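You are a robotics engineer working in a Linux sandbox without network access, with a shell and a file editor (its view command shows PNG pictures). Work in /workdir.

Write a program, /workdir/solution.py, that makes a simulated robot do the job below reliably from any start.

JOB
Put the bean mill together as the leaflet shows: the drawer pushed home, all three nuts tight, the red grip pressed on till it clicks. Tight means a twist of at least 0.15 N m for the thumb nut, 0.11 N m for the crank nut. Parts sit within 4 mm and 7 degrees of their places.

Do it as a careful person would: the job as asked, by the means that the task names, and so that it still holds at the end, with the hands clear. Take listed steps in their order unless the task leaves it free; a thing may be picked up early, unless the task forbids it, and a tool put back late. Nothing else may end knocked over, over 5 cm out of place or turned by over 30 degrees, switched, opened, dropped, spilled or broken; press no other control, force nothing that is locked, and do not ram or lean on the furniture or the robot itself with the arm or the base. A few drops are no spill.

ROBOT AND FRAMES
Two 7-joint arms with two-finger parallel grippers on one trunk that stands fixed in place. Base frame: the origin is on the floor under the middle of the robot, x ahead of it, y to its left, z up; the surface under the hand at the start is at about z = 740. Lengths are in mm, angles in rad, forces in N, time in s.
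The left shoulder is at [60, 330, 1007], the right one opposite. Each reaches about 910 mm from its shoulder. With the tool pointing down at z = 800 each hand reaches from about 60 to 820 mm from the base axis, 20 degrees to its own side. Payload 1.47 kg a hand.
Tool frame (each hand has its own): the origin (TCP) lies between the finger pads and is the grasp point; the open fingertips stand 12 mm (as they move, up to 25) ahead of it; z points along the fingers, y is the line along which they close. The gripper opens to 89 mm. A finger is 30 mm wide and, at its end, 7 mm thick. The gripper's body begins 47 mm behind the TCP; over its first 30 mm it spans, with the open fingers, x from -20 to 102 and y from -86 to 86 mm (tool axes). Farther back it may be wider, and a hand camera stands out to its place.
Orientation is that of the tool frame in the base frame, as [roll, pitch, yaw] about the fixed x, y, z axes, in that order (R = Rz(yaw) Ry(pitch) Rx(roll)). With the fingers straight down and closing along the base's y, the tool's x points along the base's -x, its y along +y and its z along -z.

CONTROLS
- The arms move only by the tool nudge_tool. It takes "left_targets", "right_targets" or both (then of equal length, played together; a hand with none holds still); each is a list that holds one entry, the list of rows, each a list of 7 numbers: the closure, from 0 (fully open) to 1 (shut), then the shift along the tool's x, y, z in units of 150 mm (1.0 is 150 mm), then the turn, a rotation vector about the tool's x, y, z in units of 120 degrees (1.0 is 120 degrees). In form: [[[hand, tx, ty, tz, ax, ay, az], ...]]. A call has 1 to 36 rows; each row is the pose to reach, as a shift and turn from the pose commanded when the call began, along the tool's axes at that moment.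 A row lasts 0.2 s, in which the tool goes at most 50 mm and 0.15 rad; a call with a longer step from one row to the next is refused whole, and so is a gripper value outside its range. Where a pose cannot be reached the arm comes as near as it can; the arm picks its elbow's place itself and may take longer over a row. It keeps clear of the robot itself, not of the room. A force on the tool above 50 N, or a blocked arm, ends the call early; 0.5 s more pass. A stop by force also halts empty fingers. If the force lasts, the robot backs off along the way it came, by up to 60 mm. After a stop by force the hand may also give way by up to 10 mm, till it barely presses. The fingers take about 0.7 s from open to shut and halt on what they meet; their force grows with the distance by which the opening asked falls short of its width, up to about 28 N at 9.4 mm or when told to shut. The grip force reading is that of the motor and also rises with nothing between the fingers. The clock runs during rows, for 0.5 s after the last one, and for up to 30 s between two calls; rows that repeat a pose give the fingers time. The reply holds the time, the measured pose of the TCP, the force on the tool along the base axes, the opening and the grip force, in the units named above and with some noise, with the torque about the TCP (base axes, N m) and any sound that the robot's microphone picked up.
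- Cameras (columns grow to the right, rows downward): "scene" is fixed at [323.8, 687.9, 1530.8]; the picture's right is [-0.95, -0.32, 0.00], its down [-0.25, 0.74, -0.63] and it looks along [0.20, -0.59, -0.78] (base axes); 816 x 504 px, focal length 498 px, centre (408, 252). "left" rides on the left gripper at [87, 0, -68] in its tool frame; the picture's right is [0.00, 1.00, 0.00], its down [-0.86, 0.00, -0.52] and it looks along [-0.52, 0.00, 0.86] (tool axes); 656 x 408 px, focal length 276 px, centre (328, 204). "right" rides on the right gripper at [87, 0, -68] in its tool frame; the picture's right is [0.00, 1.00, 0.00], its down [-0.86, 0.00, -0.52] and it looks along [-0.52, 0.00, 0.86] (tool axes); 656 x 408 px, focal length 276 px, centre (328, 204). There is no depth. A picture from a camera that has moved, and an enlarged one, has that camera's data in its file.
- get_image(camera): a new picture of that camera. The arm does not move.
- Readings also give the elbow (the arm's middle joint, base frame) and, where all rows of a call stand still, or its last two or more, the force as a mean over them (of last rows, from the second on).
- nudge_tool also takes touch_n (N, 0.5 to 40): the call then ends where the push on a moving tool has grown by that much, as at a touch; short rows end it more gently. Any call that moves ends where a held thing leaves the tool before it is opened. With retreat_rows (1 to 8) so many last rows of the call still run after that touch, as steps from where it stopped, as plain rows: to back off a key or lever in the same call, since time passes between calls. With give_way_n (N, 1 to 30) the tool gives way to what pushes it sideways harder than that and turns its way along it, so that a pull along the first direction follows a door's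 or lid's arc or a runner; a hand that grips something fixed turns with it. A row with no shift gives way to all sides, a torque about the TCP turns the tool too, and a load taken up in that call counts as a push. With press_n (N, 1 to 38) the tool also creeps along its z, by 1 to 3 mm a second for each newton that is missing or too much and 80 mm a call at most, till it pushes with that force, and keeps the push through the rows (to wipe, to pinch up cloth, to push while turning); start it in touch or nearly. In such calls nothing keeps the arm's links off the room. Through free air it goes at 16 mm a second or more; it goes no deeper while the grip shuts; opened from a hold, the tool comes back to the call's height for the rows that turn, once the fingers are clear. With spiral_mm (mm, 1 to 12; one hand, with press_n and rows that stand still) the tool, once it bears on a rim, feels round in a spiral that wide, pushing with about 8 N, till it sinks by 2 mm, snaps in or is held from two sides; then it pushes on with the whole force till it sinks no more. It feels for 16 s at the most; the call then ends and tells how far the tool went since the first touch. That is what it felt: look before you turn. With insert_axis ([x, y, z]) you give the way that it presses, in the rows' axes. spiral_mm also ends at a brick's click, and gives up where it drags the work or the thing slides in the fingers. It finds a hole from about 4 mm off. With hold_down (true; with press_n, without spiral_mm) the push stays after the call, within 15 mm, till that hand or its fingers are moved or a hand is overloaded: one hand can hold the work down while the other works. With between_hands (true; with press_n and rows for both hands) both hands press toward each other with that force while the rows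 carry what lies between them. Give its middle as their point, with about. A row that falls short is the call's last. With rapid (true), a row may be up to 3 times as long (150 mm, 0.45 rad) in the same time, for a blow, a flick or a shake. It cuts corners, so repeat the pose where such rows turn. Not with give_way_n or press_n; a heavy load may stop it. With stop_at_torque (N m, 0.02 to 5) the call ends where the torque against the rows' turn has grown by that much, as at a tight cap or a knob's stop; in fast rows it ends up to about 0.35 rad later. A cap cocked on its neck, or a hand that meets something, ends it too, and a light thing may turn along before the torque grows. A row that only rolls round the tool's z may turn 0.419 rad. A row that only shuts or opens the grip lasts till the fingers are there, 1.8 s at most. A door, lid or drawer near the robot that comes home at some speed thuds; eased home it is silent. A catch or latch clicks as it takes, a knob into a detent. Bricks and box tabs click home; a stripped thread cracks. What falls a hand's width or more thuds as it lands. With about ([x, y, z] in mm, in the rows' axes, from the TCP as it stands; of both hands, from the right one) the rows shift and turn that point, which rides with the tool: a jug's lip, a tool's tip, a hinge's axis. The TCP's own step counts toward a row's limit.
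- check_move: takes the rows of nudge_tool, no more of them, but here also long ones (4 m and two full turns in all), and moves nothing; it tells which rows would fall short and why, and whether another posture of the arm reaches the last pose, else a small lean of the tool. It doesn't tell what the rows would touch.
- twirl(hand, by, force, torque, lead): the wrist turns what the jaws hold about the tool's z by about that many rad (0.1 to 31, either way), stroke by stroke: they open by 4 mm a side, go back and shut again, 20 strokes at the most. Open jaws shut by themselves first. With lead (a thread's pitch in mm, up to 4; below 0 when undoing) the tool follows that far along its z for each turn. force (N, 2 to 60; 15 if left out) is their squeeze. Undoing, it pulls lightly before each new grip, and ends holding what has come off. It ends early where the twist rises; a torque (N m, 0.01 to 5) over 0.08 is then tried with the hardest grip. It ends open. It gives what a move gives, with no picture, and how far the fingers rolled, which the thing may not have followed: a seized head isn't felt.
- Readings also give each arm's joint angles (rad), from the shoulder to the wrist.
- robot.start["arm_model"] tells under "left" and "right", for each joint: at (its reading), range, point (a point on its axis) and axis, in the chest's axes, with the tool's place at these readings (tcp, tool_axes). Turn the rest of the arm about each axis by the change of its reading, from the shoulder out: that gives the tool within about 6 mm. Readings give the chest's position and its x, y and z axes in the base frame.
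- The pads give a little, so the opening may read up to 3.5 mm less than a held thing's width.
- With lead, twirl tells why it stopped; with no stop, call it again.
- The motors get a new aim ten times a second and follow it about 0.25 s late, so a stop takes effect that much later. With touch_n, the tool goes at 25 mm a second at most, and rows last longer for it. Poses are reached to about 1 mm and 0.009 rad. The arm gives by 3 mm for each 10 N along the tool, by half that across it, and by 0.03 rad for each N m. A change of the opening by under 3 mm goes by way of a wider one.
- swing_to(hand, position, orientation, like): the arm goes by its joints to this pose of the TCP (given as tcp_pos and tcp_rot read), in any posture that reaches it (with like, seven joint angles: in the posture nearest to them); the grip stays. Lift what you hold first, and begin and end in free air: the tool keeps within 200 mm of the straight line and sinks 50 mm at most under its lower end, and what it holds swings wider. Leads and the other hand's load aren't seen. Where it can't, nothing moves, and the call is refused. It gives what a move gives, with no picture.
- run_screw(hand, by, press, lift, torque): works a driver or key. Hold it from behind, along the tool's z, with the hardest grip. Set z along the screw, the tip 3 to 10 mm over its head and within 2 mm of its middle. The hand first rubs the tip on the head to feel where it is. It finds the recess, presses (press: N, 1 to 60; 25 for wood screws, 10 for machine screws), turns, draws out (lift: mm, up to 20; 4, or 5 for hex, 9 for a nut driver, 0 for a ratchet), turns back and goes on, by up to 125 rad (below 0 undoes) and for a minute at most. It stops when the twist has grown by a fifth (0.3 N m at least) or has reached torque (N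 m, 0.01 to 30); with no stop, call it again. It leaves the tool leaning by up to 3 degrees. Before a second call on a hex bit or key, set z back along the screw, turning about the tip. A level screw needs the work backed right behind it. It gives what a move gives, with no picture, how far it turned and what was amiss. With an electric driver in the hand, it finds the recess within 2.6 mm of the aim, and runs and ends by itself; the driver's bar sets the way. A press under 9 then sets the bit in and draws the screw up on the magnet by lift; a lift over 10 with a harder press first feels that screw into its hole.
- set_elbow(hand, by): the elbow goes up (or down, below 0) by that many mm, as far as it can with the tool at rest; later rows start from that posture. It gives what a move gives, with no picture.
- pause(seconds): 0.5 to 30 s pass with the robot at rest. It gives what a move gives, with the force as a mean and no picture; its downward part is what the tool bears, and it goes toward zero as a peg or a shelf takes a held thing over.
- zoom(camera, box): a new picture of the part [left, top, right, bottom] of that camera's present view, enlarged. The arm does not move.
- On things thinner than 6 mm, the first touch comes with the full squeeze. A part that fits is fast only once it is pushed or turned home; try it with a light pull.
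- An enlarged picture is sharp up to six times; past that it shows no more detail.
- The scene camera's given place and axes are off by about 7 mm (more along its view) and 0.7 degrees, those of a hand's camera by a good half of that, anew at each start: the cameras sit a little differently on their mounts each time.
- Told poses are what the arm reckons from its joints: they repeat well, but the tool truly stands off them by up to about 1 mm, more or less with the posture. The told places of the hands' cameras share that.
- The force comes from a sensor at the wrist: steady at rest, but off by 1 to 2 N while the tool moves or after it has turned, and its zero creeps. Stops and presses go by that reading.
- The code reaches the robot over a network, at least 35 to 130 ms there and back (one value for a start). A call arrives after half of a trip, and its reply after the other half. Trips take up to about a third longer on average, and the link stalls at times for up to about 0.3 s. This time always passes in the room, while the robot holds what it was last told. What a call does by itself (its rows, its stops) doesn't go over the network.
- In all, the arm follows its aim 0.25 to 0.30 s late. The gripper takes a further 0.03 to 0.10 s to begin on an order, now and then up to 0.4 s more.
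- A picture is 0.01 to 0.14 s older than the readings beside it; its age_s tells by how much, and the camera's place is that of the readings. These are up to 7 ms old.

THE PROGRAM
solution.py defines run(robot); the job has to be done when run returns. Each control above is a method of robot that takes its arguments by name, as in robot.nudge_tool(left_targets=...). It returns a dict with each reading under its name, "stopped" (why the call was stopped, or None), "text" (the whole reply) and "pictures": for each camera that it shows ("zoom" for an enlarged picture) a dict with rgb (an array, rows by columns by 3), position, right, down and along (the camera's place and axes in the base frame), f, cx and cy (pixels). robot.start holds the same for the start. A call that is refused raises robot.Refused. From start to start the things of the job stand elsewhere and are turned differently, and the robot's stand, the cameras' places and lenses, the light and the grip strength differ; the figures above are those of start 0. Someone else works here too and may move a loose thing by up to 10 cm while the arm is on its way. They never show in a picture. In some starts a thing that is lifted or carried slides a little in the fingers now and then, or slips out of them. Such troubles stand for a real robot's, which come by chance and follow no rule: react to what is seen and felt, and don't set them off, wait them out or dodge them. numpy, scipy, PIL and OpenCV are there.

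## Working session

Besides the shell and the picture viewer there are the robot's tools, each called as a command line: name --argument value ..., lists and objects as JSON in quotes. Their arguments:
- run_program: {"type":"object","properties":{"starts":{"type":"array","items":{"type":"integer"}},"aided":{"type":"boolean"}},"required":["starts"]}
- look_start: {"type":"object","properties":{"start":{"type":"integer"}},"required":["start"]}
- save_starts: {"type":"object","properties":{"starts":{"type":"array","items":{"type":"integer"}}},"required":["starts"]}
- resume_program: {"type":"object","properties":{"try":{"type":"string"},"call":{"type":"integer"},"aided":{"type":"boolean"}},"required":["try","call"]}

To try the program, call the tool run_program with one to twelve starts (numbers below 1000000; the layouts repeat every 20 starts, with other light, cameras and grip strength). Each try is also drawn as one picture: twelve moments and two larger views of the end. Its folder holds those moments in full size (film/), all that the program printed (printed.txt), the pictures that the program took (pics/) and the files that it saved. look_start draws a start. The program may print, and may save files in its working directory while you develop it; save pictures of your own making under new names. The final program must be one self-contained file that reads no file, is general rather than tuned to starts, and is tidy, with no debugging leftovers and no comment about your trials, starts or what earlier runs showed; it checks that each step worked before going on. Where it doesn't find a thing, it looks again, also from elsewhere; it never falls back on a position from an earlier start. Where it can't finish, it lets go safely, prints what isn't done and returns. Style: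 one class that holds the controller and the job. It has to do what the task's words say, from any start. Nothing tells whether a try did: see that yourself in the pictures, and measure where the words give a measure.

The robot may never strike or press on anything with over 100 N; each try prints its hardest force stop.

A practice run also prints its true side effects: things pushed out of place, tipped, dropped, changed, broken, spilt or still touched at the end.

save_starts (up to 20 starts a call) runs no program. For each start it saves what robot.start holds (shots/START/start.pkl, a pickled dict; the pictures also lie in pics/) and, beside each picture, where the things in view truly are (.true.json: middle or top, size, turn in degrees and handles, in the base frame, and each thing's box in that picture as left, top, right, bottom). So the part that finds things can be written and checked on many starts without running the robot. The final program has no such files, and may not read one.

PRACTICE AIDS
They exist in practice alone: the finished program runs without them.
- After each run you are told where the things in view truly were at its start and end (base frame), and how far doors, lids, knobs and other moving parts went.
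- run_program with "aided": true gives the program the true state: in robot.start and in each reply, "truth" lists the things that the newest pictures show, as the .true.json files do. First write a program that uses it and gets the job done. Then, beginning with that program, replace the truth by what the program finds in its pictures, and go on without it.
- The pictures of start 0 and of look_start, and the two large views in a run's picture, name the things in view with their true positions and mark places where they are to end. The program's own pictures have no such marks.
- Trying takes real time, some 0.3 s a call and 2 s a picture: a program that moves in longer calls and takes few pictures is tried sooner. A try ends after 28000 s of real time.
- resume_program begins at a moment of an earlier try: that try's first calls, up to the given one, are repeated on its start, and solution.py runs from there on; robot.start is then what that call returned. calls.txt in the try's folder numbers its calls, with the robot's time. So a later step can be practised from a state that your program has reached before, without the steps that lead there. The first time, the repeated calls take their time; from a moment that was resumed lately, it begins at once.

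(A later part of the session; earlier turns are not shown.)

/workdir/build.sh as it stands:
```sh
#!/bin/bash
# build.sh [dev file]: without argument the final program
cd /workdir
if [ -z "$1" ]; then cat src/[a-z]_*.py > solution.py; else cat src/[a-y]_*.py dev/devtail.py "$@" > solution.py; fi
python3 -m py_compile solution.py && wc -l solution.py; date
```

```bash
cd /workdir; cat src/g_handle*; cat dev/lg.sh; cat dev/devtail.py
```

```text
    # -------------------------------------------------------------------------------- planning

    def effort(self, hand, poses, opening, cloud, rise, slant=1.05):
        """How awkward it is to come down on each of an array of tool poses; infinite where it can't be done."""
        costs = np.full(poses.shape[:-2], np.inf)
        steep = (poses[..., 2, 2] < -np.cos(slant)) & (np.abs(poses[..., 2, 1]) < 0.8)
        if not steep.any():
            return costs
        _, first, back = np.unique(poses[steep].round(2) + 0, axis=0, return_index=True, return_inverse=True)
        distinct = poses[steep][first]
        joints, slack = postures(self.arms[hand], np.concatenate([distinct, raised(distinct, rise)]))
        slack, (bend, roll) = slack.reshape(2, -1).min(0), np.abs(joints[:len(distinct), 5:].T)
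        across = -np.sign(self.arms[hand].points[0, 1]) * distinct[:, 1, 3]
        cost = 3 * np.maximum(0.3 - np.minimum(slack, bend), 0) + 0.15 * roll + np.maximum(across, 0) / 300
        for number, pose in enumerate(distinct):
            possible = slack[number] > 0 and across[number] < 260 and hand_bottom(pose, opening) > self.table
            gap = hand_gap(pose, opening, cloud) if possible else 0
            cost[number] += 12 / gap + 6 * abs(pose[2, 1]) if gap > 3 else np.inf
        costs[steep] = cost[back.ravel()]
        return costs

    def easiest(self, hands, poses, opening, cloud):
        """The cost, the hand and the pose for the least awkward of some tool poses."""
        costs = np.array([self.effort(hand, np.array(poses), opening, cloud, 60, 1.25) for hand in hands])
        hand, number = np.unravel_index(costs.argmin(), costs.shape)
        return costs.min(), hands[hand], poses[number]

    def holder(self, part):
        return next((hand for hand in HANDS if self.held[hand] is part), None)

    def choices(self, part, spare_holds):
        """The ways to grip a part: an extra cost, the hold and its grasps."""
        if self.holder(part):
            yield 0, part.hold, inverse(part.grasp)[None]
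            return
        for number, way in enumerate([HOLDS[part.name], *spare_holds]):
            for tilt in (0, 0.25, -0.25, 0.4, 0.55, -0.55):
                yield max(4 * tilt, -6 * tilt) + 3 * number, way, grasps(way, tilt)
        if lean_of(part.pose) > (2.3 if part.name == "crank" else TUMBLED):
            way = hold(WAISTS[part.name][0], None)
            for extra, inset, depth in ((0, 0, 8), (1.5, 10, 6), (4, 13, 3)):
                options = level_roll(part.pose) @ turning_grasps(part.name, inset, depth)
                yield extra, way, options[[hand_gap(grasp, way.opening, part.shape.cloud) > 3 for grasp in options]]
        height = part.shape.cloud[length(part.shape.cloud[:, :2]) < 50, 2].max()
        if lean_of(part.pose) > TUMBLED and height < 60:
            yield 5, hold(height, None), level_roll(part.pose) @ endwise_grasps(height)

    def plan(self, part, goals, rise, spare_holds):
        """The easiest way to take a part to one of some poses, or None: its cost, hand, hold, grasp and goal."""
        threaded = part.name in ("cone burr", "auger") and goals[0][2, 3] > self.table + 60
        cloud, best = self.cloud([part, self.thing("spindle")] if threaded else [part]), None
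        for extra, way, options in self.choices(part, spare_holds):
            for hand in [self.holder(part)] if self.holder(part) else HANDS:
                if best and best.cost < extra + 0.6:
                    continue
                taking = np.full(len(options), float(extra))
                if not self.holder(part):
                    taking += self.effort(hand, part.pose @ options, way.opening, cloud, 70)
                usable = options[np.isfinite(taking)]
                cost = self.effort(hand, np.array(goals)[:, None] @ usable, way.width + 9, cloud, rise)
                cost += taking[np.isfinite(taking)]
                if cost.min(initial=np.inf) < (best.cost if best else np.inf):
                    goal, grasp = np.unravel_index(cost.argmin(), cost.shape)
                    best = SimpleNamespace(cost=cost.min(), hand=hand, hold=way, grasp=usable[grasp], goal=goals[goal])
        return best

    def room_for(self, thing, pose, others):
        """How far a thing at a pose is from a tree of level points, up to 40 mm; 0 if it might be off the table."""
        points = carry(pose, thing.shape.cloud[::len(thing.shape.cloud) // 80 + 1])[:, :2]
        on_table = (points @ self.ground[:, :2].T + self.ground[:, 2]).max() < 0
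        return min(others.query(points, distance_upper_bound=40)[0].min(), 40) if on_table else 0

    def free_places(self, part, attitudes, near, taboo):
        """Groups of poses in which a part can rest clear of all else and of some taboo points, the best first."""
        others = cKDTree(np.vstack([self.cloud([part]), taboo])[:, :2])
        level = self.table + (11 if lean_of(part.pose) > TUMBLED else 0)
        attitudes, places = [resting(part.shape, attitude) for attitude in attitudes], []
        for x, y, _ in disc(400, 20) + (*near, 0):
            poses = at(x, y, level) @ attitudes
            rooms = np.array([self.room_for(part, pose, others) for pose in poses])
            if rooms.max() > 12:
                places.append((np.hypot(x - near[0], y - near[1]) - 5 * rooms.max(), poses[rooms > 0.8 * rooms.max()]))
        places = [poses for _, poses in sorted(places, key=lambda entry: entry[0])]
        return [np.vstack(group) for group in (places[:4], places[4:40:4], places[40:400:30]) if group]

    def can_raise(self, part, lying, cloud):
        """Whether a hand can come at a lying part from the side of its top, to stand it up."""
        spot = at(*carry(lying, part.shape.middle), np.arctan2(lying[1, 2], lying[0, 2])) @ turn(y=0.75)
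        poses = [spot @ at(yaw=side) @ DOWN @ at(z=-25) for side in (0, PI)]
        return self.easiest(HANDS, poses, WAISTS[part.name][0] + 14, cloud)[0] < 3

    def resting_places(self, part, near, taboo):
        """Groups of poses in which to put a part down, as nearly upright as a quarter turn can bring it.

        One that has tumbled may else go on its side, or as it is, to a place where it is easier to get at.
        """
        turns, lean = np.array([at(yaw=angle) for angle in np.arange(8) * PI / 4]), lean_of(part.pose)
        if part.name == "spindle":
            if self.holder(part):
                yield raised(self.thing("block").pose, 4) @ turns
        elif part.name in BARS and lean > BARS[part.name]:
            tipped = part.pose @ turn(x=-np.copysign(0.8, part.pose[2, 1]))
            yield from self.free_places(part, turns @ tipped, near, taboo)
        elif lean < 2:
            for angle in sorted({min(lean, 1.5), min(lean, 1.25)}, reverse=True):
                righted = nudged(part.pose, 0, unit(np.cross(part.pose[:3, 2], (0, 0, 1))) * angle)
                yield from self.free_places(part, turns @ righted, near, taboo)
        if lean > TUMBLED:
            side = turn(y=lean - 1.5) if lean > 2.5 else SIDES[part.name]
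            sides = np.vstack([heading @ side @ turns for heading in turns[::2]]) @ inverse(level_roll(part.pose))
            cloud, taboo = self.cloud([part]), np.vstack([taboo, points_of(part)])
            for group in self.free_places(part, turns @ part.pose if part.name in BARS else sides, near, taboo):
                yield [pose for pose in group if self.can_raise(part, pose, cloud)]
            yield from self.free_places(part, turns @ part.pose, near, taboo)

    # -------------------------------------------------------------------------------- handling

    def measure_part(self, hand, part):
        form = part.shape
        if abs(part.pose[2, 2]) < 0.97 or part.name in ("stand", "block", "drawer", "bridge", "crank"):
            turns = np.linspace(-0.08, 0.08, 7)
        else:
            turns = yaws(form, 1.5)
        view = self.look(hand, points_of(part), 12)
        if not self.refit(part, [view], (3, 3, 0, 0, 0, 0.1), 7, [nudged(part.pose, 0, (0, 0, yaw)) for yaw in turns]):
            self.missed[part.name] = np.vstack([self.missed[part.name], carry(part.pose, form.middle)])
            self.forget(part)
            raise RuntimeError(f"the {part.name} is not where it was")

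    def close_on(self, part, plan, clear):
        hand, way, goal = plan.hand, plan.hold, part.pose @ plan.grasp
        self.follow(hand, [drawn_back(goal, clear)])
        touched = self.follow(hand, [drawn_back(goal, 0.5)], 5, touch_n=6)["stopped"]
        if touched and self.tool(hand)[2, 3] > goal[2, 3] + 2.5:
            raise RuntimeError(f"the fingers met something on the way to the {part.name}")
        if way.spot and way.spot[2] < FLAT:
            self.shift(hand, (0, 0, -5), 0.5, touch_n=3)
        self.open_to(hand, 0, 2)
        if abs(self.width(hand) + 1 - way.width) > way.leeway:
            raise RuntimeError(f"the fingers did not close on the {part.name}")
        part.grasp = inverse(self.tool(hand)) @ part.pose
        part.grasp[1, 3] = inverse(plan.grasp)[1, 3]
        part.hold, self.held[hand] = way, part

    def take_hold(self, part, goals, rise, spare_holds=()):
        """Grips a part so that it can go to one of some poses; gives the plan, or None if there is no way to."""
        for _ in range(3):
            plan = self.plan(part, goals, rise, spare_holds)
            if plan is None or self.holder(part):
                return plan
            planned = part.pose @ plan.grasp
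            clear = points_of(part)[:, 2].max() - hand_bottom(planned, plan.hold.opening) + 6
            self.make_room_for(plan.hand)
            self.asked[plan.hand] = plan.hold.opening
            self.travel(plan.hand, drawn_back(planned, clear + 25))
            self.measure_part(plan.hand, part)
            if length(difference(planned, part.pose @ plan.grasp)[1]) < 0.3:
                self.close_on(part, plan, clear)
                return plan
        raise RuntimeError(f"it is not clear how the {part.name} is turned")

    def pick_up(self, part, goals, rise, spare_holds=()):
        """Like take_hold, and lifts the part."""
        lifted, plan = self.holder(part), self.take_hold(part, goals, rise, spare_holds)
        if plan is None or lifted:
            return plan
        hand, tool = plan.hand, self.tool(plan.hand)
        if self.follow(hand, self.cleared(hand, [raised(tool, 30)], 8), 8, touch_n=14)["stopped"]:
            self.follow(hand, [tool], 3, touch_n=20)
            self.let_go(hand, 10)
            raise RuntimeError(f"the {part.name} is stuck")
        return plan

    def look_at_load(self, hand):
        """Checks how the held part sits in the fingers; tells whether it has slid."""
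        part, tool = self.held[hand], self.tool(hand)
        view = self.look(hand, points_of(part), 12)
        score, pose = in_fingers(part.shape, part.pose, view, tool)
        if score < 0.18:
            raise RuntimeError(f"the {part.name} is not seen in the fingers")
        same = fit(part.shape, part.pose, [view], (0.5, 0.5, 0, 0, 0, 0), 1.0, view.camera)
        slid = agreement(part.shape, same, [view], 0.3) < score - 0.06
        part.pose = pose if slid else same
        part.grasp = inverse(tool) @ part.pose
        return slid

    def let_go(self, hand, rise):
        part, self.held[hand] = self.held[hand], None
        self.open_to(hand, max(part.hold.width, self.width(hand)) + 9, 2)
        self.follow(hand, [drawn_back(self.tool(hand), rise)], 15)

    def carry_to(self, hand, poses, step=40.0, **options):
        """Moves the held part through poses; tells whether it met something."""
        grasp = inverse(self.held[hand].grasp)
        return bool(self.follow(hand, [pose @ grasp for pose in poses], step, **options)["stopped"])

    def hover(self, hand, pose):
        """Brings the held part exactly to a pose."""
        grasp = self.held[hand].grasp
        self.carry_to(hand, [pose], 12)
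        self.settle(hand, pose @ inverse(grasp), grasp[:3, 3])

    def set_aside(self, part, near, taboo=np.empty((0, 3)), tries=3):
        """Puts a part on a free place of the table, upright if it can; tells whether there is a way to."""
        sure, spare_holds = self.stands(part.pose), SPARE_HOLDS.get(part.name, ())
        groups = (goals for goals in self.resting_places(part, near, taboo) if len(goals))
        plan = next(filter(None, (self.pick_up(part, goals, 60, spare_holds) for goals in groups)), None)
        if plan is None:
            return False
        hand, goal = plan.hand, plan.goal
        self.travel(hand, raised(goal, 30) @ inverse(part.grasp))
        try:
            self.look_at_load(hand)
        except RuntimeError:
            if not self.held[hand]:
                raise
            sure = False
        self.hover(hand, raised(goal, 25))
        if self.carry_to(hand, [raised(goal, 8)], 4, touch_n=5):
            if tries > 1:
                self.shift(hand, (0, 0, 30), 8)
                return self.set_aside(part, near, np.vstack([taboo, points_of(part)]), tries - 1)
        else:
            self.carry_to(hand, [raised(goal, -18)], 1.5, touch_n=4)
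        self.let_go(hand, part.shape.height + 20)
        if sure and self.stands(part.pose):
            part.pose = goal
        else:
            self.forget(part)
            self.look_around(goal[:2, 3])
        return True

    def slide(self, thing, goals):
        """Slides the stand or the block over the table to one of some poses; tells whether there is a way to."""
        before, plan = thing.pose, self.take_hold(thing, goals, 60)
        if plan is None:
            return False
        self.shift(plan.hand, (plan.goal[:3, 3] - thing.pose[:3, 3]) * (1, 1, 0), 3)
        self.let_go(plan.hand, thing.shape.height - plan.hold.spot[2] + 20)
        thing.pose, after = before, thing.pose
        self.relocate(thing, at(*after[:2, 3], before[2, 3], yaw_of(after)))
        return True

    def thin_out(self, part):
        """Moves the nearest thing that hems a part in; tells whether there is one that can be moved."""
        own = cKDTree(points_of(part)[:, :2])
        gaps = [(own.query(points_of(thing)[:, :2])[0].min(), thing) for thing in self.standing([part])]
        for gap, thing in sorted((entry for entry in gaps if entry[0] < 70), key=lambda entry: entry[0]):
            if thing.name == "block" or thing.name == "stand" and not self.part_at("spindle", SEATS["spindle"].pose):
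                riders = [other for other in self.things if other.name == "spindle" or other.fitted]
                others = cKDTree(self.cloud([thing, part, *riders])[:, :2])
                goals = [at(*thing.home + shift, yaw_of(thing.pose)) for shift in disc(LEEWAY, 6)]
                goals = [goal for goal in goals if self.room_for(thing, goal, own) > gap + 5
                         and self.room_for(thing, goal, others) > 6 and length((goal - thing.pose)[:2, 3]) > 10]
                if goals and self.slide(thing, sorted(goals, key=lambda goal: -length((goal - part.pose)[:2, 3]))[:3]):
                    return True
            elif thing.name in SEATS and thing.name != "spindle" and not thing.fitted:
                if self.set_aside(thing, thing.pose[:2, 3], disc(70 + part.shape.radius, 10) + points_of(part).mean(0)):
                    return True
        return False

    def fetch(self, name, goals, rise):
        """Takes up a loose part so that it can go to one of some poses on the stand; gives the hand and that pose."""
        awkward = np.empty((0, 3))
        for _ in range(7):
            part, stand = self.thing(name, False), self.thing("stand").pose
            if name == "spindle" or self.holder(part) or self.stands(part.pose):
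                plan = self.pick_up(part, [stand @ goal for goal in goals], rise)
                if plan:
                    return plan.hand, inverse(stand) @ plan.goal
                awkward = np.vstack([awkward, points_of(part)])
            if not (self.set_aside(part, BETWEEN_HANDS, awkward) or self.thin_out(part)):
                break
        raise RuntimeError(f"no hand can take the {name} to its place")

#!/bin/bash
# lg.sh run from to : log lines between two patterns
awk "/$2/,/$3/" /workdir/runs/$1/log.txt | grep -v -e ' settle ' -e genexpr -e SAVED | sed -e 's/  */ /g' -e 's/stopped in row \([0-9]*\) ([a-z]* hand):/r\1/' -e 's/truetilt/tt/' -e 's/touch_n/tn/' -e 's/\[ /[/g' -e 's/ \]/]/g' | cut -c1-${4:-210}

# ---------------- development only
import builtins,pickle,time,zlib,base64,traceback
np.set_printoptions(suppress=True,linewidth=200,precision=2)
def show(p): return f"{p[:3,3].round(1)} yaw {np.degrees(yaw_of(p)):.1f} lean {np.degrees(lean_of(p)):.1f}"
NAMES={'mill stand':('stand',(0,10)),'meal drawer':('drawer',(0,9.5)),'bearing bush':('bush',(0,0)),'mill spindle':('spindle',(0,0)),'cone burr':('cone burr',(0,0)),'ring burr':('ring burr',(0,0)),'feed auger':('auger',(0,0)),'bean hopper':('hopper',(0,0)),'bearing bridge':('bridge',(0,0)),'mill crank':('crank',(-37,0)),'thumb nut':('thumb nut',(0,0)),'crank nut':('crank nut',(0,0)),'crank grip':('grip',(0,0)),'spindle block':('block',(-24,0))}
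def true_pose(t):
    n,o=NAMES[t['name']];return n,at(*t['centre'][:2],t['foot_top_z'][0],np.radians(t['yaw']))@at(*o)
LEAF=SHAPES['leaflet']
def things_from_truth(truth):
    T=[SimpleNamespace(name=a,shape=SHAPES[a],pose=p,fitted=False) for a,p in [true_pose(t) for t in truth if t['name'] in NAMES]]
    return T+[SimpleNamespace(name='leaflet',shape=LEAF,pose=at(*t['centre'][:2],740,np.radians(t['yaw'])),fitted=False) for t in truth if t['name']=='mill leaflet']
LOG=[];D=SimpleNamespace(n=0,pics=0,views=[],fits=[])
def log(*a):
    s=' '.join(str(x) for x in a)
    with open('log.txt','a') as f: f.write(s+'\n')
def rel(a,b):
    d,r=difference(a,b);return f"{d.round(1)} {np.degrees(r).round(1)}"
class Dev(BeanMill):
    k=0
    def call(self,control,**a):
        try: return super().call(control,**a)
        except RuntimeError as e:
            if 'refused' in str(e): log('  REFUSED',str(e)[:300])
            raise
        finally: self.note(control,a,self.state)
    def note(self,control,a,r):
        D.n+=1
        extra=[l for l in r['text'].split('\n') if not l.startswith(('left','right','chest','time_s','stopped','picture','truth')) and l.strip()]
        if control in('zoom','get_image'):
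            D.pics+=1
            if any('sound' in l or 'hear' in l for l in extra): log('  PIC',extra)
            return
        h=a.get('hand') or ('left' if 'left_targets' in a else 'right')
        opts=' '.join(f'{k}={v:.3g}' for k,v in a.items() if 'targets' not in k and k not in('hand','like','position','orientation','insert_axis','about'))
        f=sys._getframe(2)
        while f.f_code.co_name in('play','follow','shift','carry_to','call'): f=f.f_back
        log(f"  #{D.n} t{r.get('time_s',0):.0f} {f.f_code.co_name} {h[0]} {self.tool(h)[:3,3].round(1)} w{self.width(h)} F{self.force(h).round(1)}"+(f" T{np.round(self.state[h+'_wrist_torque'],2)}" if control=='twirl' else '')+(f" J{np.round(self.state[h+'_joint angles'],1)} e{self.state[h+'_elbow'][2]:.0f}" if f.f_code.co_name in('travel','unwind') else ''),opts,(r['stopped'] or '').replace('the force on the tool changed by as much as was asked','TOUCH').split('; the commanded')[0],' | '.join(extra)[:300])
    def look(self,hand,*a,**k):
        v=super().look(hand,*a,**k);v.number=D.pics;D.last=v
        D.views.append(dict(call=D.n,held=self.held[hand] and (self.held[hand].name,self.held[hand].grasp),t=self.state['time_s'],number=D.pics,hand=hand,tool=self.tool(hand),width=self.width(hand),correction=self.correction[hand],things=[(t.name,t.pose) for t in self.things],truth=self.state.get('truth'),step=self.k))
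        return v
    def refit(self,thing,views,*a,**k):
        before=thing.pose;ok=super().refit(thing,views,*a,**k);self.tell(thing,views,before,ok);return ok
    def look_at_load(self,hand):
        part=self.held[hand];before=part.pose;slid=super().look_at_load(hand);self.tell(part,[D.last],before,'SLID' if slid else 'same');return slid
    def tell(self,thing,views,before,ok):
        err=self.error(thing.name,thing.pose)
        log(f" fit {thing.name} in {sys._getframe(2).f_code.co_name} pics {[v.number for v in views]} {'ok' if ok is True else ok or 'FAILED'} {agreement(thing.shape,thing.pose,views):.2f} moved {rel(before,thing.pose)} -> {show(thing.pose)}"+err)
        D.fits.append(dict(name=thing.name,pics=[v.number for v in views],pose=thing.pose,before=before,ok=ok,held=bool(self.holder(thing)),where=sys._getframe(2).f_code.co_name))
    def add(self,name,pose): log(' found',name,show(pose));return super().add(name,pose)
    def plan(self,part,*a):
        t=time.time();plan=super().plan(part,*a)
        log(f' plan {part.name} {time.time()-t:.1f}s',plan and f'{plan.hand} cost {plan.cost:.1f} tilt {PI-lean_of(plan.grasp):.2f} goal {show(plan.goal)}');return plan
    def examine(self,name,guess):
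        s,p=super().examine(name,guess);log(f' examine {name} pics..{D.pics} guess {show(guess)} -> {s:.2f} {show(p)}'+self.error(name,p))
        D.fits.append(dict(name=name,pics=[D.pics-2,D.pics-1,D.pics],pose=p,before=guess,ok=s,held=False,where='examine'));return s,p
    def forget(self,t): log(' forget',t.name);super().forget(t)
    def calibrate(self,h,least): ok=super().calibrate(h,least);log(' calibrate',h,ok,rel(np.eye(4),self.correction[h]));return ok
    def error(self,name,pose):
        T=[t for t in self.state.get('truth') or [] if t['name'] in NAMES and NAMES[t['name']][0]==name]
        if not T: return ''
        t=min(T,key=lambda t:length(t['centre']-pose[:3,3]));q=true_pose(t)[1];form=SHAPES[name]
        mid=carry(pose,(*-np.array(NAMES[t['name']][1]),form.height/2))
        return f" ERR {(mid-t['centre']).round(1)} yaw {np.degrees(wrapped(yaw_of(pose)-yaw_of(q),form.symmetry or 1e-9)):.0f} truetilt {t['tilt']}"
    def report(self,text): log('!!',text,'' if isinstance(sys.exception(),(RuntimeError,type(None))) else traceback.format_exc());builtins.print(f"t{self.state['time_s']:.0f} k{self.k}",text[:90])
    def steps(self): return super().steps()[self.k:globals().get('STOP')]
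    def persist(self,action,*a):
        if self.k>1: self.save()
        log('=== STEP',self.k,action.__name__,*a,f'real {time.time()-T0:.0f}');ok=super().persist(action,*a);self.k+=1;return ok
    def save(self):
        d={k:v for k,v in self.__dict__.items() if k!='robot'}
        d['state']={k:v for k,v in self.state.items() if k!='pictures'}
        for v in self.lenses.values(): v.channels=v.free=None;v.fields={}
        for t in self.things: t.shape=None
        pickle.dump(d,open(f'state{D.n}.pkl','wb'))
        for t in self.things: t.shape=SHAPES[t.name]
        log('SAVED',D.n)
    @classmethod
    def begin(cls,robot):
        if 'RESUME' in globals():
            m=cls.__new__(cls);m.__dict__=pickle.loads(zlib.decompress(base64.b64decode(RESUME)));m.robot=robot;m.state.update(robot.start);D.n=RESUME_N
            for t in m.things: t.shape=SHAPES[t.name]
            m.__dict__.setdefault('missed',{name: np.empty((0, 3)) for name in SHAPES})
            return m
        return cls(robot)
import sys;T0=time.time()
def main(m): m.assemble()
def run(robot):
    m=Dev.begin(robot);globals()['print']=lambda *a:m.report(' '.join(map(str,a)))
    try: main(m)
    except Exception:
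        log(traceback.format_exc());builtins.print(traceback.format_exc()[-600:])
    pickle.dump((D.views,D.fits,robot.start.get('truth')),open('log.pkl','wb'))
```

```bash
cd /workdir; ls runs | tail -15; dev/lg.sh 036_start131 'grip slipped' 'STEP 21' 170 | head -150
```

```text
033_start121
034_start119
035_start119
036_start119
036_start121
036_start122
036_start124
036_start125
036_start126
036_start127
036_start128
036_start129
036_start130
036_start131
036_start132
!! Trouble: the grip slipped out of the fingers. 
 #521 t1592 open_to r [469.1 -143.3 807.8] w9.9 F[-0.1 0.1 -0.5] 
 #522 t1593 free_hands r [469.3 -143.9 817.4] w9.9 F[-0.1 0. -0.3] 
 #523 t1597 travel r [447.8 -34.4 1085.6] w88.3 F[-0.1 0.3 -0.4] J[0.4 -0.2 0.3 2. -0.2 1.1 0.8] e1304 
 #525 t1599 travel r [447.9 -144. 1085.] w88.3 F[0.1 0.1 -0.4] J[0.3 -0.4 0.1 2.2 -0.1 1.1 0.5] e1297 
 #527 t1602 travel r [448.5 -254.4 1085.1] w88.3 F[0.1 0.3 -0.4] J[0.3 -0.5 -0.1 2.3 -0.1 1.1 0.3] e1286 
 #529 t1608 travel r [465.1 -213.9 1084.8] w88.3 F[-0.1 0.2 -0.4] J[0.3 -0.4 -0. 2.2 -0.1 1.1 0.4] e1295 
 #531 t1611 travel r [465.5 -105.7 1084.7] w88.3 F[-0.2 0. -0.5] J[0.4 -0.3 0.2 2.1 -0.1 1.1 0.6] e1303 
 #533 t1613 travel r [464.5 5.2 1085.3] w88.3 F[-0.1 0.1 -0.3] J[0.4 -0. 0.3 1.8 -0.2 1.1 0.9] e1302 
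 examine grip pics..158 guess [472.2 -113.8 752.7] yaw 31.7 lean 90.0 -> 0.64 [472.4 -114.3 752.9] yaw 32.8 lean 90.0
 found grip [472.4 -114.3 752.7] yaw 32.8 lean 90.0
 #535 t1638 travel r [352.1 -440.7 1082.7] w88.3 F[0.2 0.2 -0.2] J[0.2 -0.6 -0.4 2.2 -0.2 1.5 -0.1] e1274 
 #536 t1643 travel l [576. 44.1 1014.6] w89.0 F[0.1 0.4 0.] J[0.4 0.4 0.2 1.4 -0.1 1.4 -0.2] e1256 
 fit stand in measure_stand pics [159] ok 0.64 moved [-0.2 0.1 0.] [0. 0. -0.] -> [576.9 44.8 741.] yaw -89.0 lean 0.0
 fit crank in measure_crank pics [160] ok 0.41 moved [-0.1 0.1 0.] [0. 0. 0.] -> [577. 45.5 911.6] yaw -88.7 lean 0.0
 plan grip 1.3s None
 plan grip 1.3s None
 plan grip 1.3s None
 plan grip 1.5s right cost 7.7 tilt 1.30 goal [445.5 -2.9 753.9] yaw 32.8 lean 18.4
 #539 t1658 travel l [352.6 441.3 1079.9] w88.3 F[-0.4 0.1 -0.2] J[-0. -0.6 -0.2 2.2 -0.1 1.5 -0.2] e1279 
 #540 t1663 travel r [499.8 -121.2 826.6] w38.4 F[-0.1 -0.1 0.] J[0.5 0.5 -0.2 1.8 0.3 1.2 -0.4] e1244 
 fit grip in measure_part pics [161] ok 0.57 moved [-2.8 -1.6 0.] [-0. -0. 1.2] -> [469.6 -115.9 752.7] yaw 34.0 lean 90.0
 #542 t1664 close_on r [493. -116.1 804.] w38.4 F[0.3 -0.3 0.1] 
 #543 t1666 close_on r [489.3 -110.3 776.3] w38.4 F[-0.1 0. 0.1] tn=6 
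 #544 t1667 open_to r [489.2 -110.3 776.4] w25.0 F[0. -0.1 0.1] 
 #545 t1669 pick_up r [489. -111. 807.2] w25.0 F[-0.1 0.1 -0.4] tn=14 
 #546 t1673 travel r [434.9 -17.6 809.8] w25.0 F[-0.4 0.8 -1.1] J[0.8 0.2 -0.1 2.5 2.8 0.6 -2.8] e1285 
 fit grip in set_aside pics [162] same 0.55 moved [-1.1 -0.2 -0.4] [0. 0. -0.] -> [444.3 -3.7 783.6] yaw 32.8 lean 18.4
 #548 t1676 hover r [436.3 -16.4 804.6] w25.0 F[0.1 0.8 -0.4] 
 #552 t1681 set_aside r [435.9 -17.3 787.7] w25.0 F[-0.1 -0.2 -0.1] tn=5 
 #553 t1682 set_aside r [436.1 -16.2 786.7] w23.7 F[0.3 -0.1 -0.1] tn=4 r4 TOUCH 
 #554 t1683 open_to r [435.4 -16.5 786.8] w33.6 F[0.2 -0.1 -0.1] 
 #555 t1685 let_go r [438.3 -19.8 841.1] w33.6 F[0.1 -0.6 -0.4] 
 forget grip
 #556 t1690 travel r [352.6 -440.9 1078.7] w33.6 F[0.3 -0.3 0.3] J[-0.2 -0.6 -0.1 2.2 -0. 1.5 -0.3] e1283 
 #557 t1694 travel r [424.5 -112.5 1085.5] w89.0 F[0.6 -0.4 0.] J[-0.1 -0.5 0.6 2.2 0.1 1.1 0.4] e1286 
 #559 t1697 travel r [424.6 -3. 1084.1] w89.0 F[0.2 -0.1 0.1] J[-0.2 -0.3 0.9 2. -0. 1.1 0.7] e1298 
 #561 t1699 travel r [423.5 106.9 1084.9] w89.0 F[0.5 -0.1 0.1] J[0. 0.3 1.1 1.6 -0.6 1.3 1.2] e1279 
 fit stand in look_around pics [163, 164, 165] ok 0.66 moved [3.9 4.1 0.] [0. 0. -0.4] -> [580.8 48.8 741.] yaw -89.4 lean 0.0
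 #563 t1708 travel r [411. 71.6 1085.3] w89.0 F[0.2 0.1 0.2] J[-0.2 0.1 1.2 1.7 -0.3 1.2 1.1] e1298 
 #565 t1711 travel r [411.1 -37.8 1084.6] w89.0 F[0.5 -0.4 -0.1] J[-0.2 -0.4 0.8 2.1 0.1 1.1 0.6] e1290 
 #567 t1713 travel r [410.9 -148.3 1085.5] w89.0 F[0. -0.3 0.1] J[-0.1 -0.6 0.5 2.3 0.2 1.1 0.3] e1275 
 examine grip pics..168 guess [447.6 -30.3 752.7] yaw -152.2 lean 90.0 -> 0.61 [447.4 -30. 752.8] yaw -151.8 lean 90.0
 found grip [447.4 -30. 752.7] yaw -151.8 lean 90.0
 plan grip 1.5s right cost 2.4 tilt 0.86 goal [408.9 -0.6 751.7] yaw 28.2 lean 4.1
 #569 t1740 travel r [419.2 -44.3 825.5] w39.0 F[0.2 -0.2 -0.1] J[-1.4 -0.3 2.1 2.8 -0.1 -0.5 0.4] e1278 
 fit grip in measure_part pics [169] ok 0.68 moved [-3.5 -2.5 0.] [-0. -0. -0.7] -> [443.9 -32.5 752.7] yaw -152.5 lean 90.0
 #571 t1742 close_on r [417.2 -47.4 799.7] w39.0 F[-0.1 0.2 -0.1] 
 #572 t1744 close_on r [416.4 -46.1 774.3] w39.0 F[-0.1 -0.2 -0.3] tn=6 
 #573 t1745 open_to r [416.4 -45.9 774.2] w24.3 F[-0.1 0. 0.] 
 #574 t1747 pick_up r [415.6 -46.4 804.5] w24.3 F[0. 0.1 -0.5] tn=14 
 forget grip
 #575 t1750 travel r [409.2 -37.1 806.1] w0.0 F[0.1 0.1 0.1] J[-1.3 -0.6 2. 2.8 -0.3 -0.6 0.] e1244 r12 the held thing left the tool 
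!! Trouble: the grip slipped out of the fingers. 
 #576 t1751 open_to r [409.3 -37.2 806.2] w9.9 F[0.1 0.1 -0.3] 
 #577 t1752 free_hands r [409.1 -37.4 815.8] w9.9 F[0.1 0.2 -0.1] 
 #578 t1756 travel r [387.6 -146.5 1085.6] w88.3 F[0.2 0.2 0.] J[0.2 -0.6 0.3 2.3 0. 1.1 0.5] e1275 
 #580 t1758 travel r [387.7 -37.6 1085.2] w88.3 F[0.1 -0.1 0.1] J[0.2 -0.4 0.5 2.1 -0. 1.1 0.7] e1295 
 #582 t1761 travel r [388. 72.9 1085.5] w88.3 F[0.1 -0.2 -0.1] J[0.2 -0. 0.8 1.8 -0.3 1.2 1.1] e1301 
 #584 t1769 travel r [413.9 72.5 1084.5] w88.3 F[0.2 -0.1 -0.1] J[0.2 0. 0.8 1.7 -0.3 1.2 1.1] e1298 
 #586 t1772 travel r [412.6 -37.9 1086.] w88.3 F[0.2 0.1 0.2] J[0.1 -0.3 0.6 2.1 -0. 1.1 0.7] e1299 
 #588 t1774 travel r [413.4 -147.9 1085.3] w88.3 F[0.2 0.1 0.2] J[0.1 -0.5 0.3 2.3 0. 1.1 0.4] e1284 
 examine grip pics..175 guess [447.1 -26.1 752.7] yaw -135.9 lean 90.0 -> 0.62 [446.8 -26.1 752.9] yaw -134.9 lean 90.0
 found grip [446.8 -26.1 752.7] yaw -134.9 lean 90.0
 #590 t1804 travel r [349.9 -440.2 1080.7] w88.3 F[-0.1 -0.4 0.1] J[-0. -0.6 -0.2 2.2 -0.1 1.5 -0.2] e1278 
 #591 t1809 travel l [580.4 47.4 1013.8] w89.0 F[0.1 0.7 -0.4] J[0.4 0.4 0.2 1.4 -0.1 1.4 -0.2] e1254 
 fit stand in measure_stand pics [176] ok 0.56 moved [-3.9 -3.7 0.] [0. 0. 0.4] -> [576.9 45.1 741.] yaw -89.0 lean 0.0
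 fit crank in measure_crank pics [177] ok 0.42 moved [0.1 -0.4 -0.] [0. 0. 0.1] -> [577.1 45.4 911.6] yaw -88.6 lean 0.0
 plan grip 1.3s right cost 2.4 tilt 0.86 goal [429.1 -19.2 751.7] yaw -44.9 lean 4.1
 #594 t1819 travel l [350.4 441. 1078.] w88.3 F[0. 0. -0.5] J[-0.1 -0.6 -0.2 2.2 -0.1 1.5 -0.2] e1279 
 #595 t1824 travel r [424.5 -48.4 823.8] w38.7 F[0.2 0.1 0.4] J[2.7 -0.4 -1.9 2.7 0.5 -0.6 -0.8] e1265 
 fit grip in measure_part pics [178] ok 0.68 moved [-4.9 -1.2 0.] [-0. 0. 1.1] -> [441.9 -27.3 752.7] yaw -133.8 lean 90.0
 #597 t1826 close_on r [420.6 -49.7 800.6] w38.7 F[0.1 0.2 0.] 
 #598 t1828 close_on r [420.8 -48.9 773.8] w38.7 F[0. 0.2 0.3] tn=6 
 #599 t1829 open_to r [421. -49. 773.7] w25.0 F[0.2 0.1 0.1] 
 #600 t1831 pick_up r [420.8 -50.1 803.5] w25.0 F[-0.1 -0.1 -0.4] tn=14 
 #601 t1834 travel r [419.2 -31.1 808.9] w25.0 F[0. 0.1 0.] J[3.1 -1.4 -1.7 2.2 1.2 -1.7 -2.6] e1057 
!! Trouble: the right hand did not get where it was sent. 
 #602 t1835 free_hands r [419.7 -31.2 819.] w25.0 F[0.4 0.2 0.1] 
 plan grip 0.0s None
 plan grip 0.0s None
 plan grip 0.0s None
 plan grip 0.0s right cost 1.2 tilt 0.86 goal [446.8 -89.1 763.6] yaw -180.0 lean 90.0
 #603 t1843 travel r [437.2 -85.2 866.5] w25.0 F[-0.1 -0.3 -0.4] J[2.5 -1.5 -1.3 2.2 1.6 -1.3 -3.1] e1041 
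!! Trouble: the right hand did not get where it was sent. 
 #604 t1844 free_hands r [437.2 -85.8 876.8] w25.0 F[-0.2 0. -0.1] 
 plan grip 0.0s None
 plan grip 0.0s None
 plan grip 0.0s None
 plan grip 0.1s right cost 0.5 tilt 0.86 goal [425.8 -24.9 751.9] yaw -41.8 lean 5.4
 #605 t1847 travel r [432.4 -69.7 865.3] w25.0 F[0. -0.2 0.4] J[2.6 -1.1 -1.5 2.2 1.6 -1.2 -3.1] e1144 
!! Trouble: the right hand did not get where it was sent. 
 #606 t1849 free_hands r [430.9 -69.8 875.1] w25.0 F[0.2 -0.3 -0.2] 
 plan grip 0.0s None
 plan grip 0.0s None
 plan grip 0.0s None
 plan grip 0.1s right cost 2.9 tilt 0.86 goal [463.8 13.9 763.6] yaw -90.0 lean 90.0
 #607 t1859 travel r [433.2 -28.1 870.4] w25.0 F[0.1 0.3 0.] J[3.1 -1.3 -1.6 2.1 1.4 -1.6 -2.2] e1093 
!! Trouble: the right hand did not get where it was sent. 
=== STEP 21 withdraw real 3589
```

```bash
cd /workdir; cat dev/ed.py; cat resume.sh; grep -n SAVED runs/036_start131/log.txt | tail -3; dev/lg.sh 036_start122 'STEP 6' 'STEP 7' 160 | head -90
```

```text
def sub(p,a,b):
    p='/workdir/'+p;s=open(p).read();assert s.count(a)==1,(p,a,s.count(a));open(p,'w').write(s.replace(a,b))
def between(p,a,b,new):
    p='/workdir/'+p;s=open(p).read();i=s.index(a);j=s.index(b,i) if b else len(s);open(p,'w').write(s[:i]+new+s[j:])
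#!/bin/bash
# resume.sh run call devfile...
cd /workdir
python3 - "$1" "$2" > /tmp/resume.py <<'E'
import sys,zlib,base64
print('RESUME=',repr(base64.b64encode(zlib.compress(open(f'runs/{sys.argv[1]}/state{sys.argv[2]}.pkl','rb').read())).decode()));print('RESUME_N=',sys.argv[2])
E
shift 2; ./build.sh /tmp/resume.py "$@"
505:SAVED 464
523:SAVED 481
666:SAVED 607
=== STEP 6 stack ring burr real 783
 plan ring burr 0.5s left cost 1.2 tilt 0.00 goal [456.7 106.9 802.] yaw -1.5 lean 0.0
 #106 t256 travel r [350.9 -439.4 1079.4] w30.8 F[0.4 0.5 0.1] J[-0.3 -0.6 -0. 2.2 -0. 1.5 -0.3] e1282 
 #107 t260 travel l [417.3 273.5 815.2] w69.3 F[-0.1 0.2 -0.6] J[0.2 -0.1 0. 2.6 0. 0.6 -0.1] e1303 
 fit ring burr in measure_part pics [37] ok 0.63 moved [-0.6 0.3 0.] [0. 0. 0.7] -> [417.8 273.8 740.] yaw 13.6 lean 0.0
 #109 t262 close_on l [418.5 273.9 791.] w69.3 F[-0.1 0.2 -0.2] 
 #110 t263 close_on l [418.4 274.5 773.6] w69.3 F[0.1 0.1 0.1] tn=6 
 #111 t265 open_to l [418.1 273.5 773.9] w56.0 F[0.2 -0.1 0.] 
 #112 t266 pick_up l [418.1 273.7 804.5] w56.0 F[0.1 0. -2.5] tn=14 
 #113 t270 travel l [398.4 142.9 954.8] w56.0 F[0. 0. -2.5] J[0.3 -0.3 0.2 2.3 0. 1.1 -0.1] e1303 
 fit stand in measure_stand pics [38] ok 0.60 moved [0.3 -0.8 0.] [0. 0. 0.3] -> [457. 106.1 740.] yaw -1.2 lean 0.0
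 #116 t274 travel l [456.9 106.4 865.7] w56.0 F[0.1 0.3 -2.3] J[0.3 0.1 0.2 2.2 -0. 0.8 -0.] e1294 
 fit stand in aim pics [39, 40] ok 0.61 moved [-0.2 0.2 0.4] [0. 0. 0.] -> [456.8 106.3 740.3] yaw -1.2 lean 0.0
 fit ring burr in aim pics [41] same 0.55 moved [-0.6 0.3 0.4] [0. 0. 0.] -> [456.2 106.8 832.2] yaw -1.4 lean 0.2
 #119 t280 hover l [456.9 105.1 847.3] w56.0 F[0. 0. -2.3] 
 #121 t283 lower l [457.8 106.1 843.7] w56.0 F[-0.1 0. -2.1] tn=4 r6 TOUCH 
 #122 t284 lower l [457.8 106.2 848.3] w56.0 F[-0.1 0.1 -2.5] 
 fit ring burr in lower pics [42] same 0.55 moved [-0. -0.2 -0.1] [0. 0. 0.] -> [457. 106.4 814.7] yaw -1.3 lean 0.1
 #124 t290 hover l [457.8 106.2 848.1] w56.0 F[0. 0.1 -2.2] 
 #125 t292 lower l [457.6 105.3 843.5] w56.0 F[0.2 0.1 -2.6] tn=4 r8 TOUCH 
 #126 t293 lower l [457.3 105.5 848.4] w56.0 F[0.2 0.3 -2.6] 
 fit ring burr in lower pics [43] same 0.56 moved [0.1 0.2 0.] [-0. -0. 0.] -> [456.4 106. 814.8] yaw -1.4 lean 0.4
 #128 t299 hover l [458.7 105.6 848.5] w56.0 F[-0.1 0.1 -2.5] 
 #130 t302 lower l [458.3 104.6 843.8] w56.0 F[0.4 0. -2.5] tn=4 r6 TOUCH 
 #131 t304 lower l [458.3 104.8 848.5] w56.0 F[0.3 -0.1 -2.7] 
 fit ring burr in lower pics [44] same 0.54 moved [0.1 0.1 -0.] [0. -0. 0.] -> [457.6 105.2 814.9] yaw -1.4 lean 0.1
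 #133 t310 hover l [456.9 106.6 849.1] w56.0 F[0.2 0. -2.2] 
 #135 t313 lower l [456.5 106.3 843.9] w56.0 F[0. 0.1 -2.2] tn=4 r7 TOUCH 
 #136 t314 lower l [456.4 106.3 848.4] w56.0 F[0.2 0. -2.6] 
 fit ring burr in lower pics [45] same 0.56 moved [0.1 -0.1 -0.1] [0. -0. 0.] -> [455.8 106.7 814.7] yaw -1.1 lean 0.1
 #138 t320 hover l [457. 105.6 848.4] w56.0 F[0.2 0. -2.5] 
 #140 t323 lower l [457.9 106.4 843.9] w56.0 F[-0.1 0.1 -2.1] tn=4 r7 TOUCH 
 #141 t324 lower l [457.8 106.4 848.5] w56.0 F[-0.3 0. -2.5] 
 fit ring burr in lower pics [46] same 0.55 moved [0.1 -0. -0.] [-0. -0. 0.] -> [457.3 106.8 814.8] yaw 0.7 lean 0.1
 #143 t330 hover l [457.1 106.1 848.7] w56.0 F[-0.1 0.1 -2.6] 
 #145 t333 lower l [456.9 105.8 843.7] w56.0 F[0.2 0.2 -2.2] tn=4 r7 TOUCH 
 #146 t334 lower l [457.1 105.9 848.4] w56.0 F[0.2 0.1 -2.3] 
 fit ring burr in lower pics [47] same 0.55 moved [-0. 0.3 0.1] [-0. -0. 0.] -> [456.6 106.6 814.8] yaw -2.9 lean 0.0
 #148 t340 hover l [456.9 104.7 848.5] w56.0 F[0.1 0.7 -2.3] 
 #149 t342 lower l [457. 104.7 843.8] w56.0 F[-0.3 -0.4 -2.2] tn=4 r7 TOUCH 
 #150 t343 lower l [456.9 104.6 848.2] w56.0 F[0. -0.4 -2.4] 
 fit ring burr in lower pics [48] same 0.54 moved [-0.1 -0.3 -0.] [0. -0. 0.] -> [456.2 105. 814.5] yaw -1.0 lean 0.1
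 #152 t348 hover l [457.8 107. 848.4] w56.0 F[-0.2 -0.5 -2.4] 
 #153 t351 lower l [457.9 106.7 843.7] w56.0 F[-0.1 0.2 -2.2] tn=4 r8 TOUCH 
 #154 t352 lower l [457.9 107. 848.5] w56.0 F[0. 0.2 -2.7] 
 fit ring burr in lower pics [49] same 0.55 moved [0. -0. -0.] [-0. -0. 0.] -> [457.2 107.4 814.8] yaw -1.4 lean 0.1
 #156 t358 hover l [459.8 104.5 848.9] w56.0 F[0.1 0.2 -2.4] 
 #160 t363 lower l [459.7 105. 843.9] w56.0 F[-0.1 0. -2.1] tn=4 r7 TOUCH 
 #161 t364 lower l [459.9 105. 848.7] w56.0 F[0.1 0. -2.4] 
 fit ring burr in lower pics [50] same 0.54 moved [-0. -0.2 -0.1] [0. -0. -0.] -> [459.2 105.2 815.] yaw -1.6 lean 0.2
 #163 t369 hover l [455.3 107.1 848.9] w56.0 F[0.2 0.1 -2.6] 
 #165 t372 lower l [455.1 107.7 843.5] w56.0 F[-0.1 0. -2.5] tn=4 r6 TOUCH 
 #166 t373 lower l [455. 107.9 848.7] w56.0 F[0. 0.1 -2.5] 
 fit ring burr in lower pics [51] same 0.55 moved [-0.1 -0.1 0.] [-0. -0. -0.] -> [454.5 107.9 815.] yaw -1.0 lean 0.4
 #168 t379 hover l [458.1 105.6 848.5] w56.0 F[0. 0.2 -2.5] 
 #170 t382 lower l [457.4 107. 844.1] w56.0 F[0. -0.2 -2.3] tn=4 r7 TOUCH 
 #171 t383 lower l [457.3 107.3 848.7] w56.0 F[0.2 -0.3 -2.4] 
 fit ring burr in lower pics [52] same 0.56 moved [0.1 -0. -0.] [-0. -0. 0.] -> [456.6 107.1 815.] yaw 2.6 lean 0.4
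 #173 t388 hover l [457. 105.2 848.6] w56.0 F[0.2 -0.1 -2.4] 
 #176 t393 lower l [456.7 106.1 843.8] w56.0 F[-0.2 -0.2 -2.4] tn=4 r7 TOUCH 
 #177 t394 lower l [456.7 106.4 848.3] w56.0 F[0. -0.2 -2.4] 
 fit ring burr in lower pics [53] same 0.55 moved [-0. 0.2 0.1] [-0. -0. -0.] -> [455.8 106.7 814.6] yaw -4.6 lean 0.4
 #179 t400 hover l [460.8 103.4 848.9] w56.0 F[-0.1 -0.1 -2.9] 
 #183 t405 lower l [460.6 104.4 843.5] w56.0 F[0.2 0. -2.5] tn=4 r7 TOUCH 
 #184 t406 lower l [460.8 104.4 848.6] w56.0 F[-0.2 0.1 -2.5] 
 fit ring burr in lower pics [54] same 0.56 moved [0.1 -0.1 -0.1] [0. -0. 0.] -> [460.4 104.6 814.9] yaw -1.1 lean 0.3
 #186 t412 hover l [453.8 107.6 848.7] w56.0 F[0.2 -0.1 -2.5] 
 #189 t416 lower l [453.9 107.4 843.6] w56.0 F[-0.3 0.2 -2.2] tn=4 r8 TOUCH 
 #190 t417 lower l [454. 107.3 848.6] w56.0 F[-0.2 0. -2.6] 
 fit ring burr in lower pics [55] same 0.55 moved [-0.2 0.1 0.1] [0. 0. -0.] -> [453.2 107.7 815.] yaw -1.3 lean 0.1
!! Trouble: the ring burr does not go down to its place. 
 #192 t423 free_hands l [454. 107.5 858.7] w56.0 F[-0.1 0. -2.5] 
 plan ring burr 0.1s left cost 0.4 tilt 0.00 goal [438.4 273.5 740.] yaw 43.7 lean 0.0
 #193 t427 travel l [438.9 274. 803.3] w56.0 F[0. -0.1 -2.5] J[0.1 0. 0. 2.6 -0. 0.6 0.4] e1299 
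 fit ring burr in set_aside pics [56] same 0.60 moved [-0.2 0.1 0.1] [0. -0. -0.] -> [438.1 274. 769.8] yaw 43.5 lean 0.3
 #195 t430 hover l [440.5 273.7 799.1] w56.0 F[-0.1 0. -2.6] 
 #198 t434 set_aside l [438.8 274.1 782.2] w56.0 F[-0.5 0.1 -2.5] tn=5 
 #199 t437 set_aside l [440.3 273.9 773.7] w56.0 F[0. 0. -2.4] tn=4 r9 TOUCH 
 #200 t438 open_to l [440. 273.9 773.7] w65.5 F[-0.1 -0.1 -0.1] 
 #201 t439 let_go l [439.2 274.4 819.8] w65.5 F[0.4 0. 0.] 
 forget ring burr
 #202 t443 travel l [417.7 384.8 1083.7] w88.5 F[0.2 0.2 0.] J[0. -0.7 -0.2 2.4 -0.1 1.1 -0.1] e1269 
 #204 t446 travel l [416.7 272.9 1085.3] w88.5 F[0.1 0. -0.4] J[0.1 -0.7 0.1 2.4 -0. 1.1 0.2] e1270 
 #206 t448 travel l [417.4 163.8 1085.1] w88.5 F[0.2 0.3 -0.2] J[0.2 -0.5 0.3 2.3 0. 1.1 0.4] e1284 
 fit hopper in look_around pics [57, 58, 59] ok 0.71 moved [-0.1 -0.5 0.] [0. 0. -0.] -> [551.9 295.8 740.] yaw 4.2 lean 0.0
 #208 t458 travel l [418.6 164. 1084.8] w88.5 F[-0.1 0. -0.2] J[0.2 -0.5 0.3 2.3 0. 1.1 0.4] e1284 
 #210 t460 travel l [420.2 273.1 1084.5] w88.5 F[0. 0. -0.5] J[0.1 -0.6 0.1 2.4 -0. 1.1 0.2] e1272 
 #212 t463 travel l [419.6 384.4 1085.2] w88.5 F[-0.3 0.1 -0.2] J[0. -0.7 -0.2 2.4 -0.1 1.1 -0.1] e1270 
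 examine ring burr pics..62 guess [440.2 273.7 740.2] yaw 43.5 lean 0.2 -> 0.60 [440.3 273.4 740.6] yaw 20.3 lean 0.0
 found ring burr [440.3 273.4 740.] yaw 20.3 lean 0.0
```

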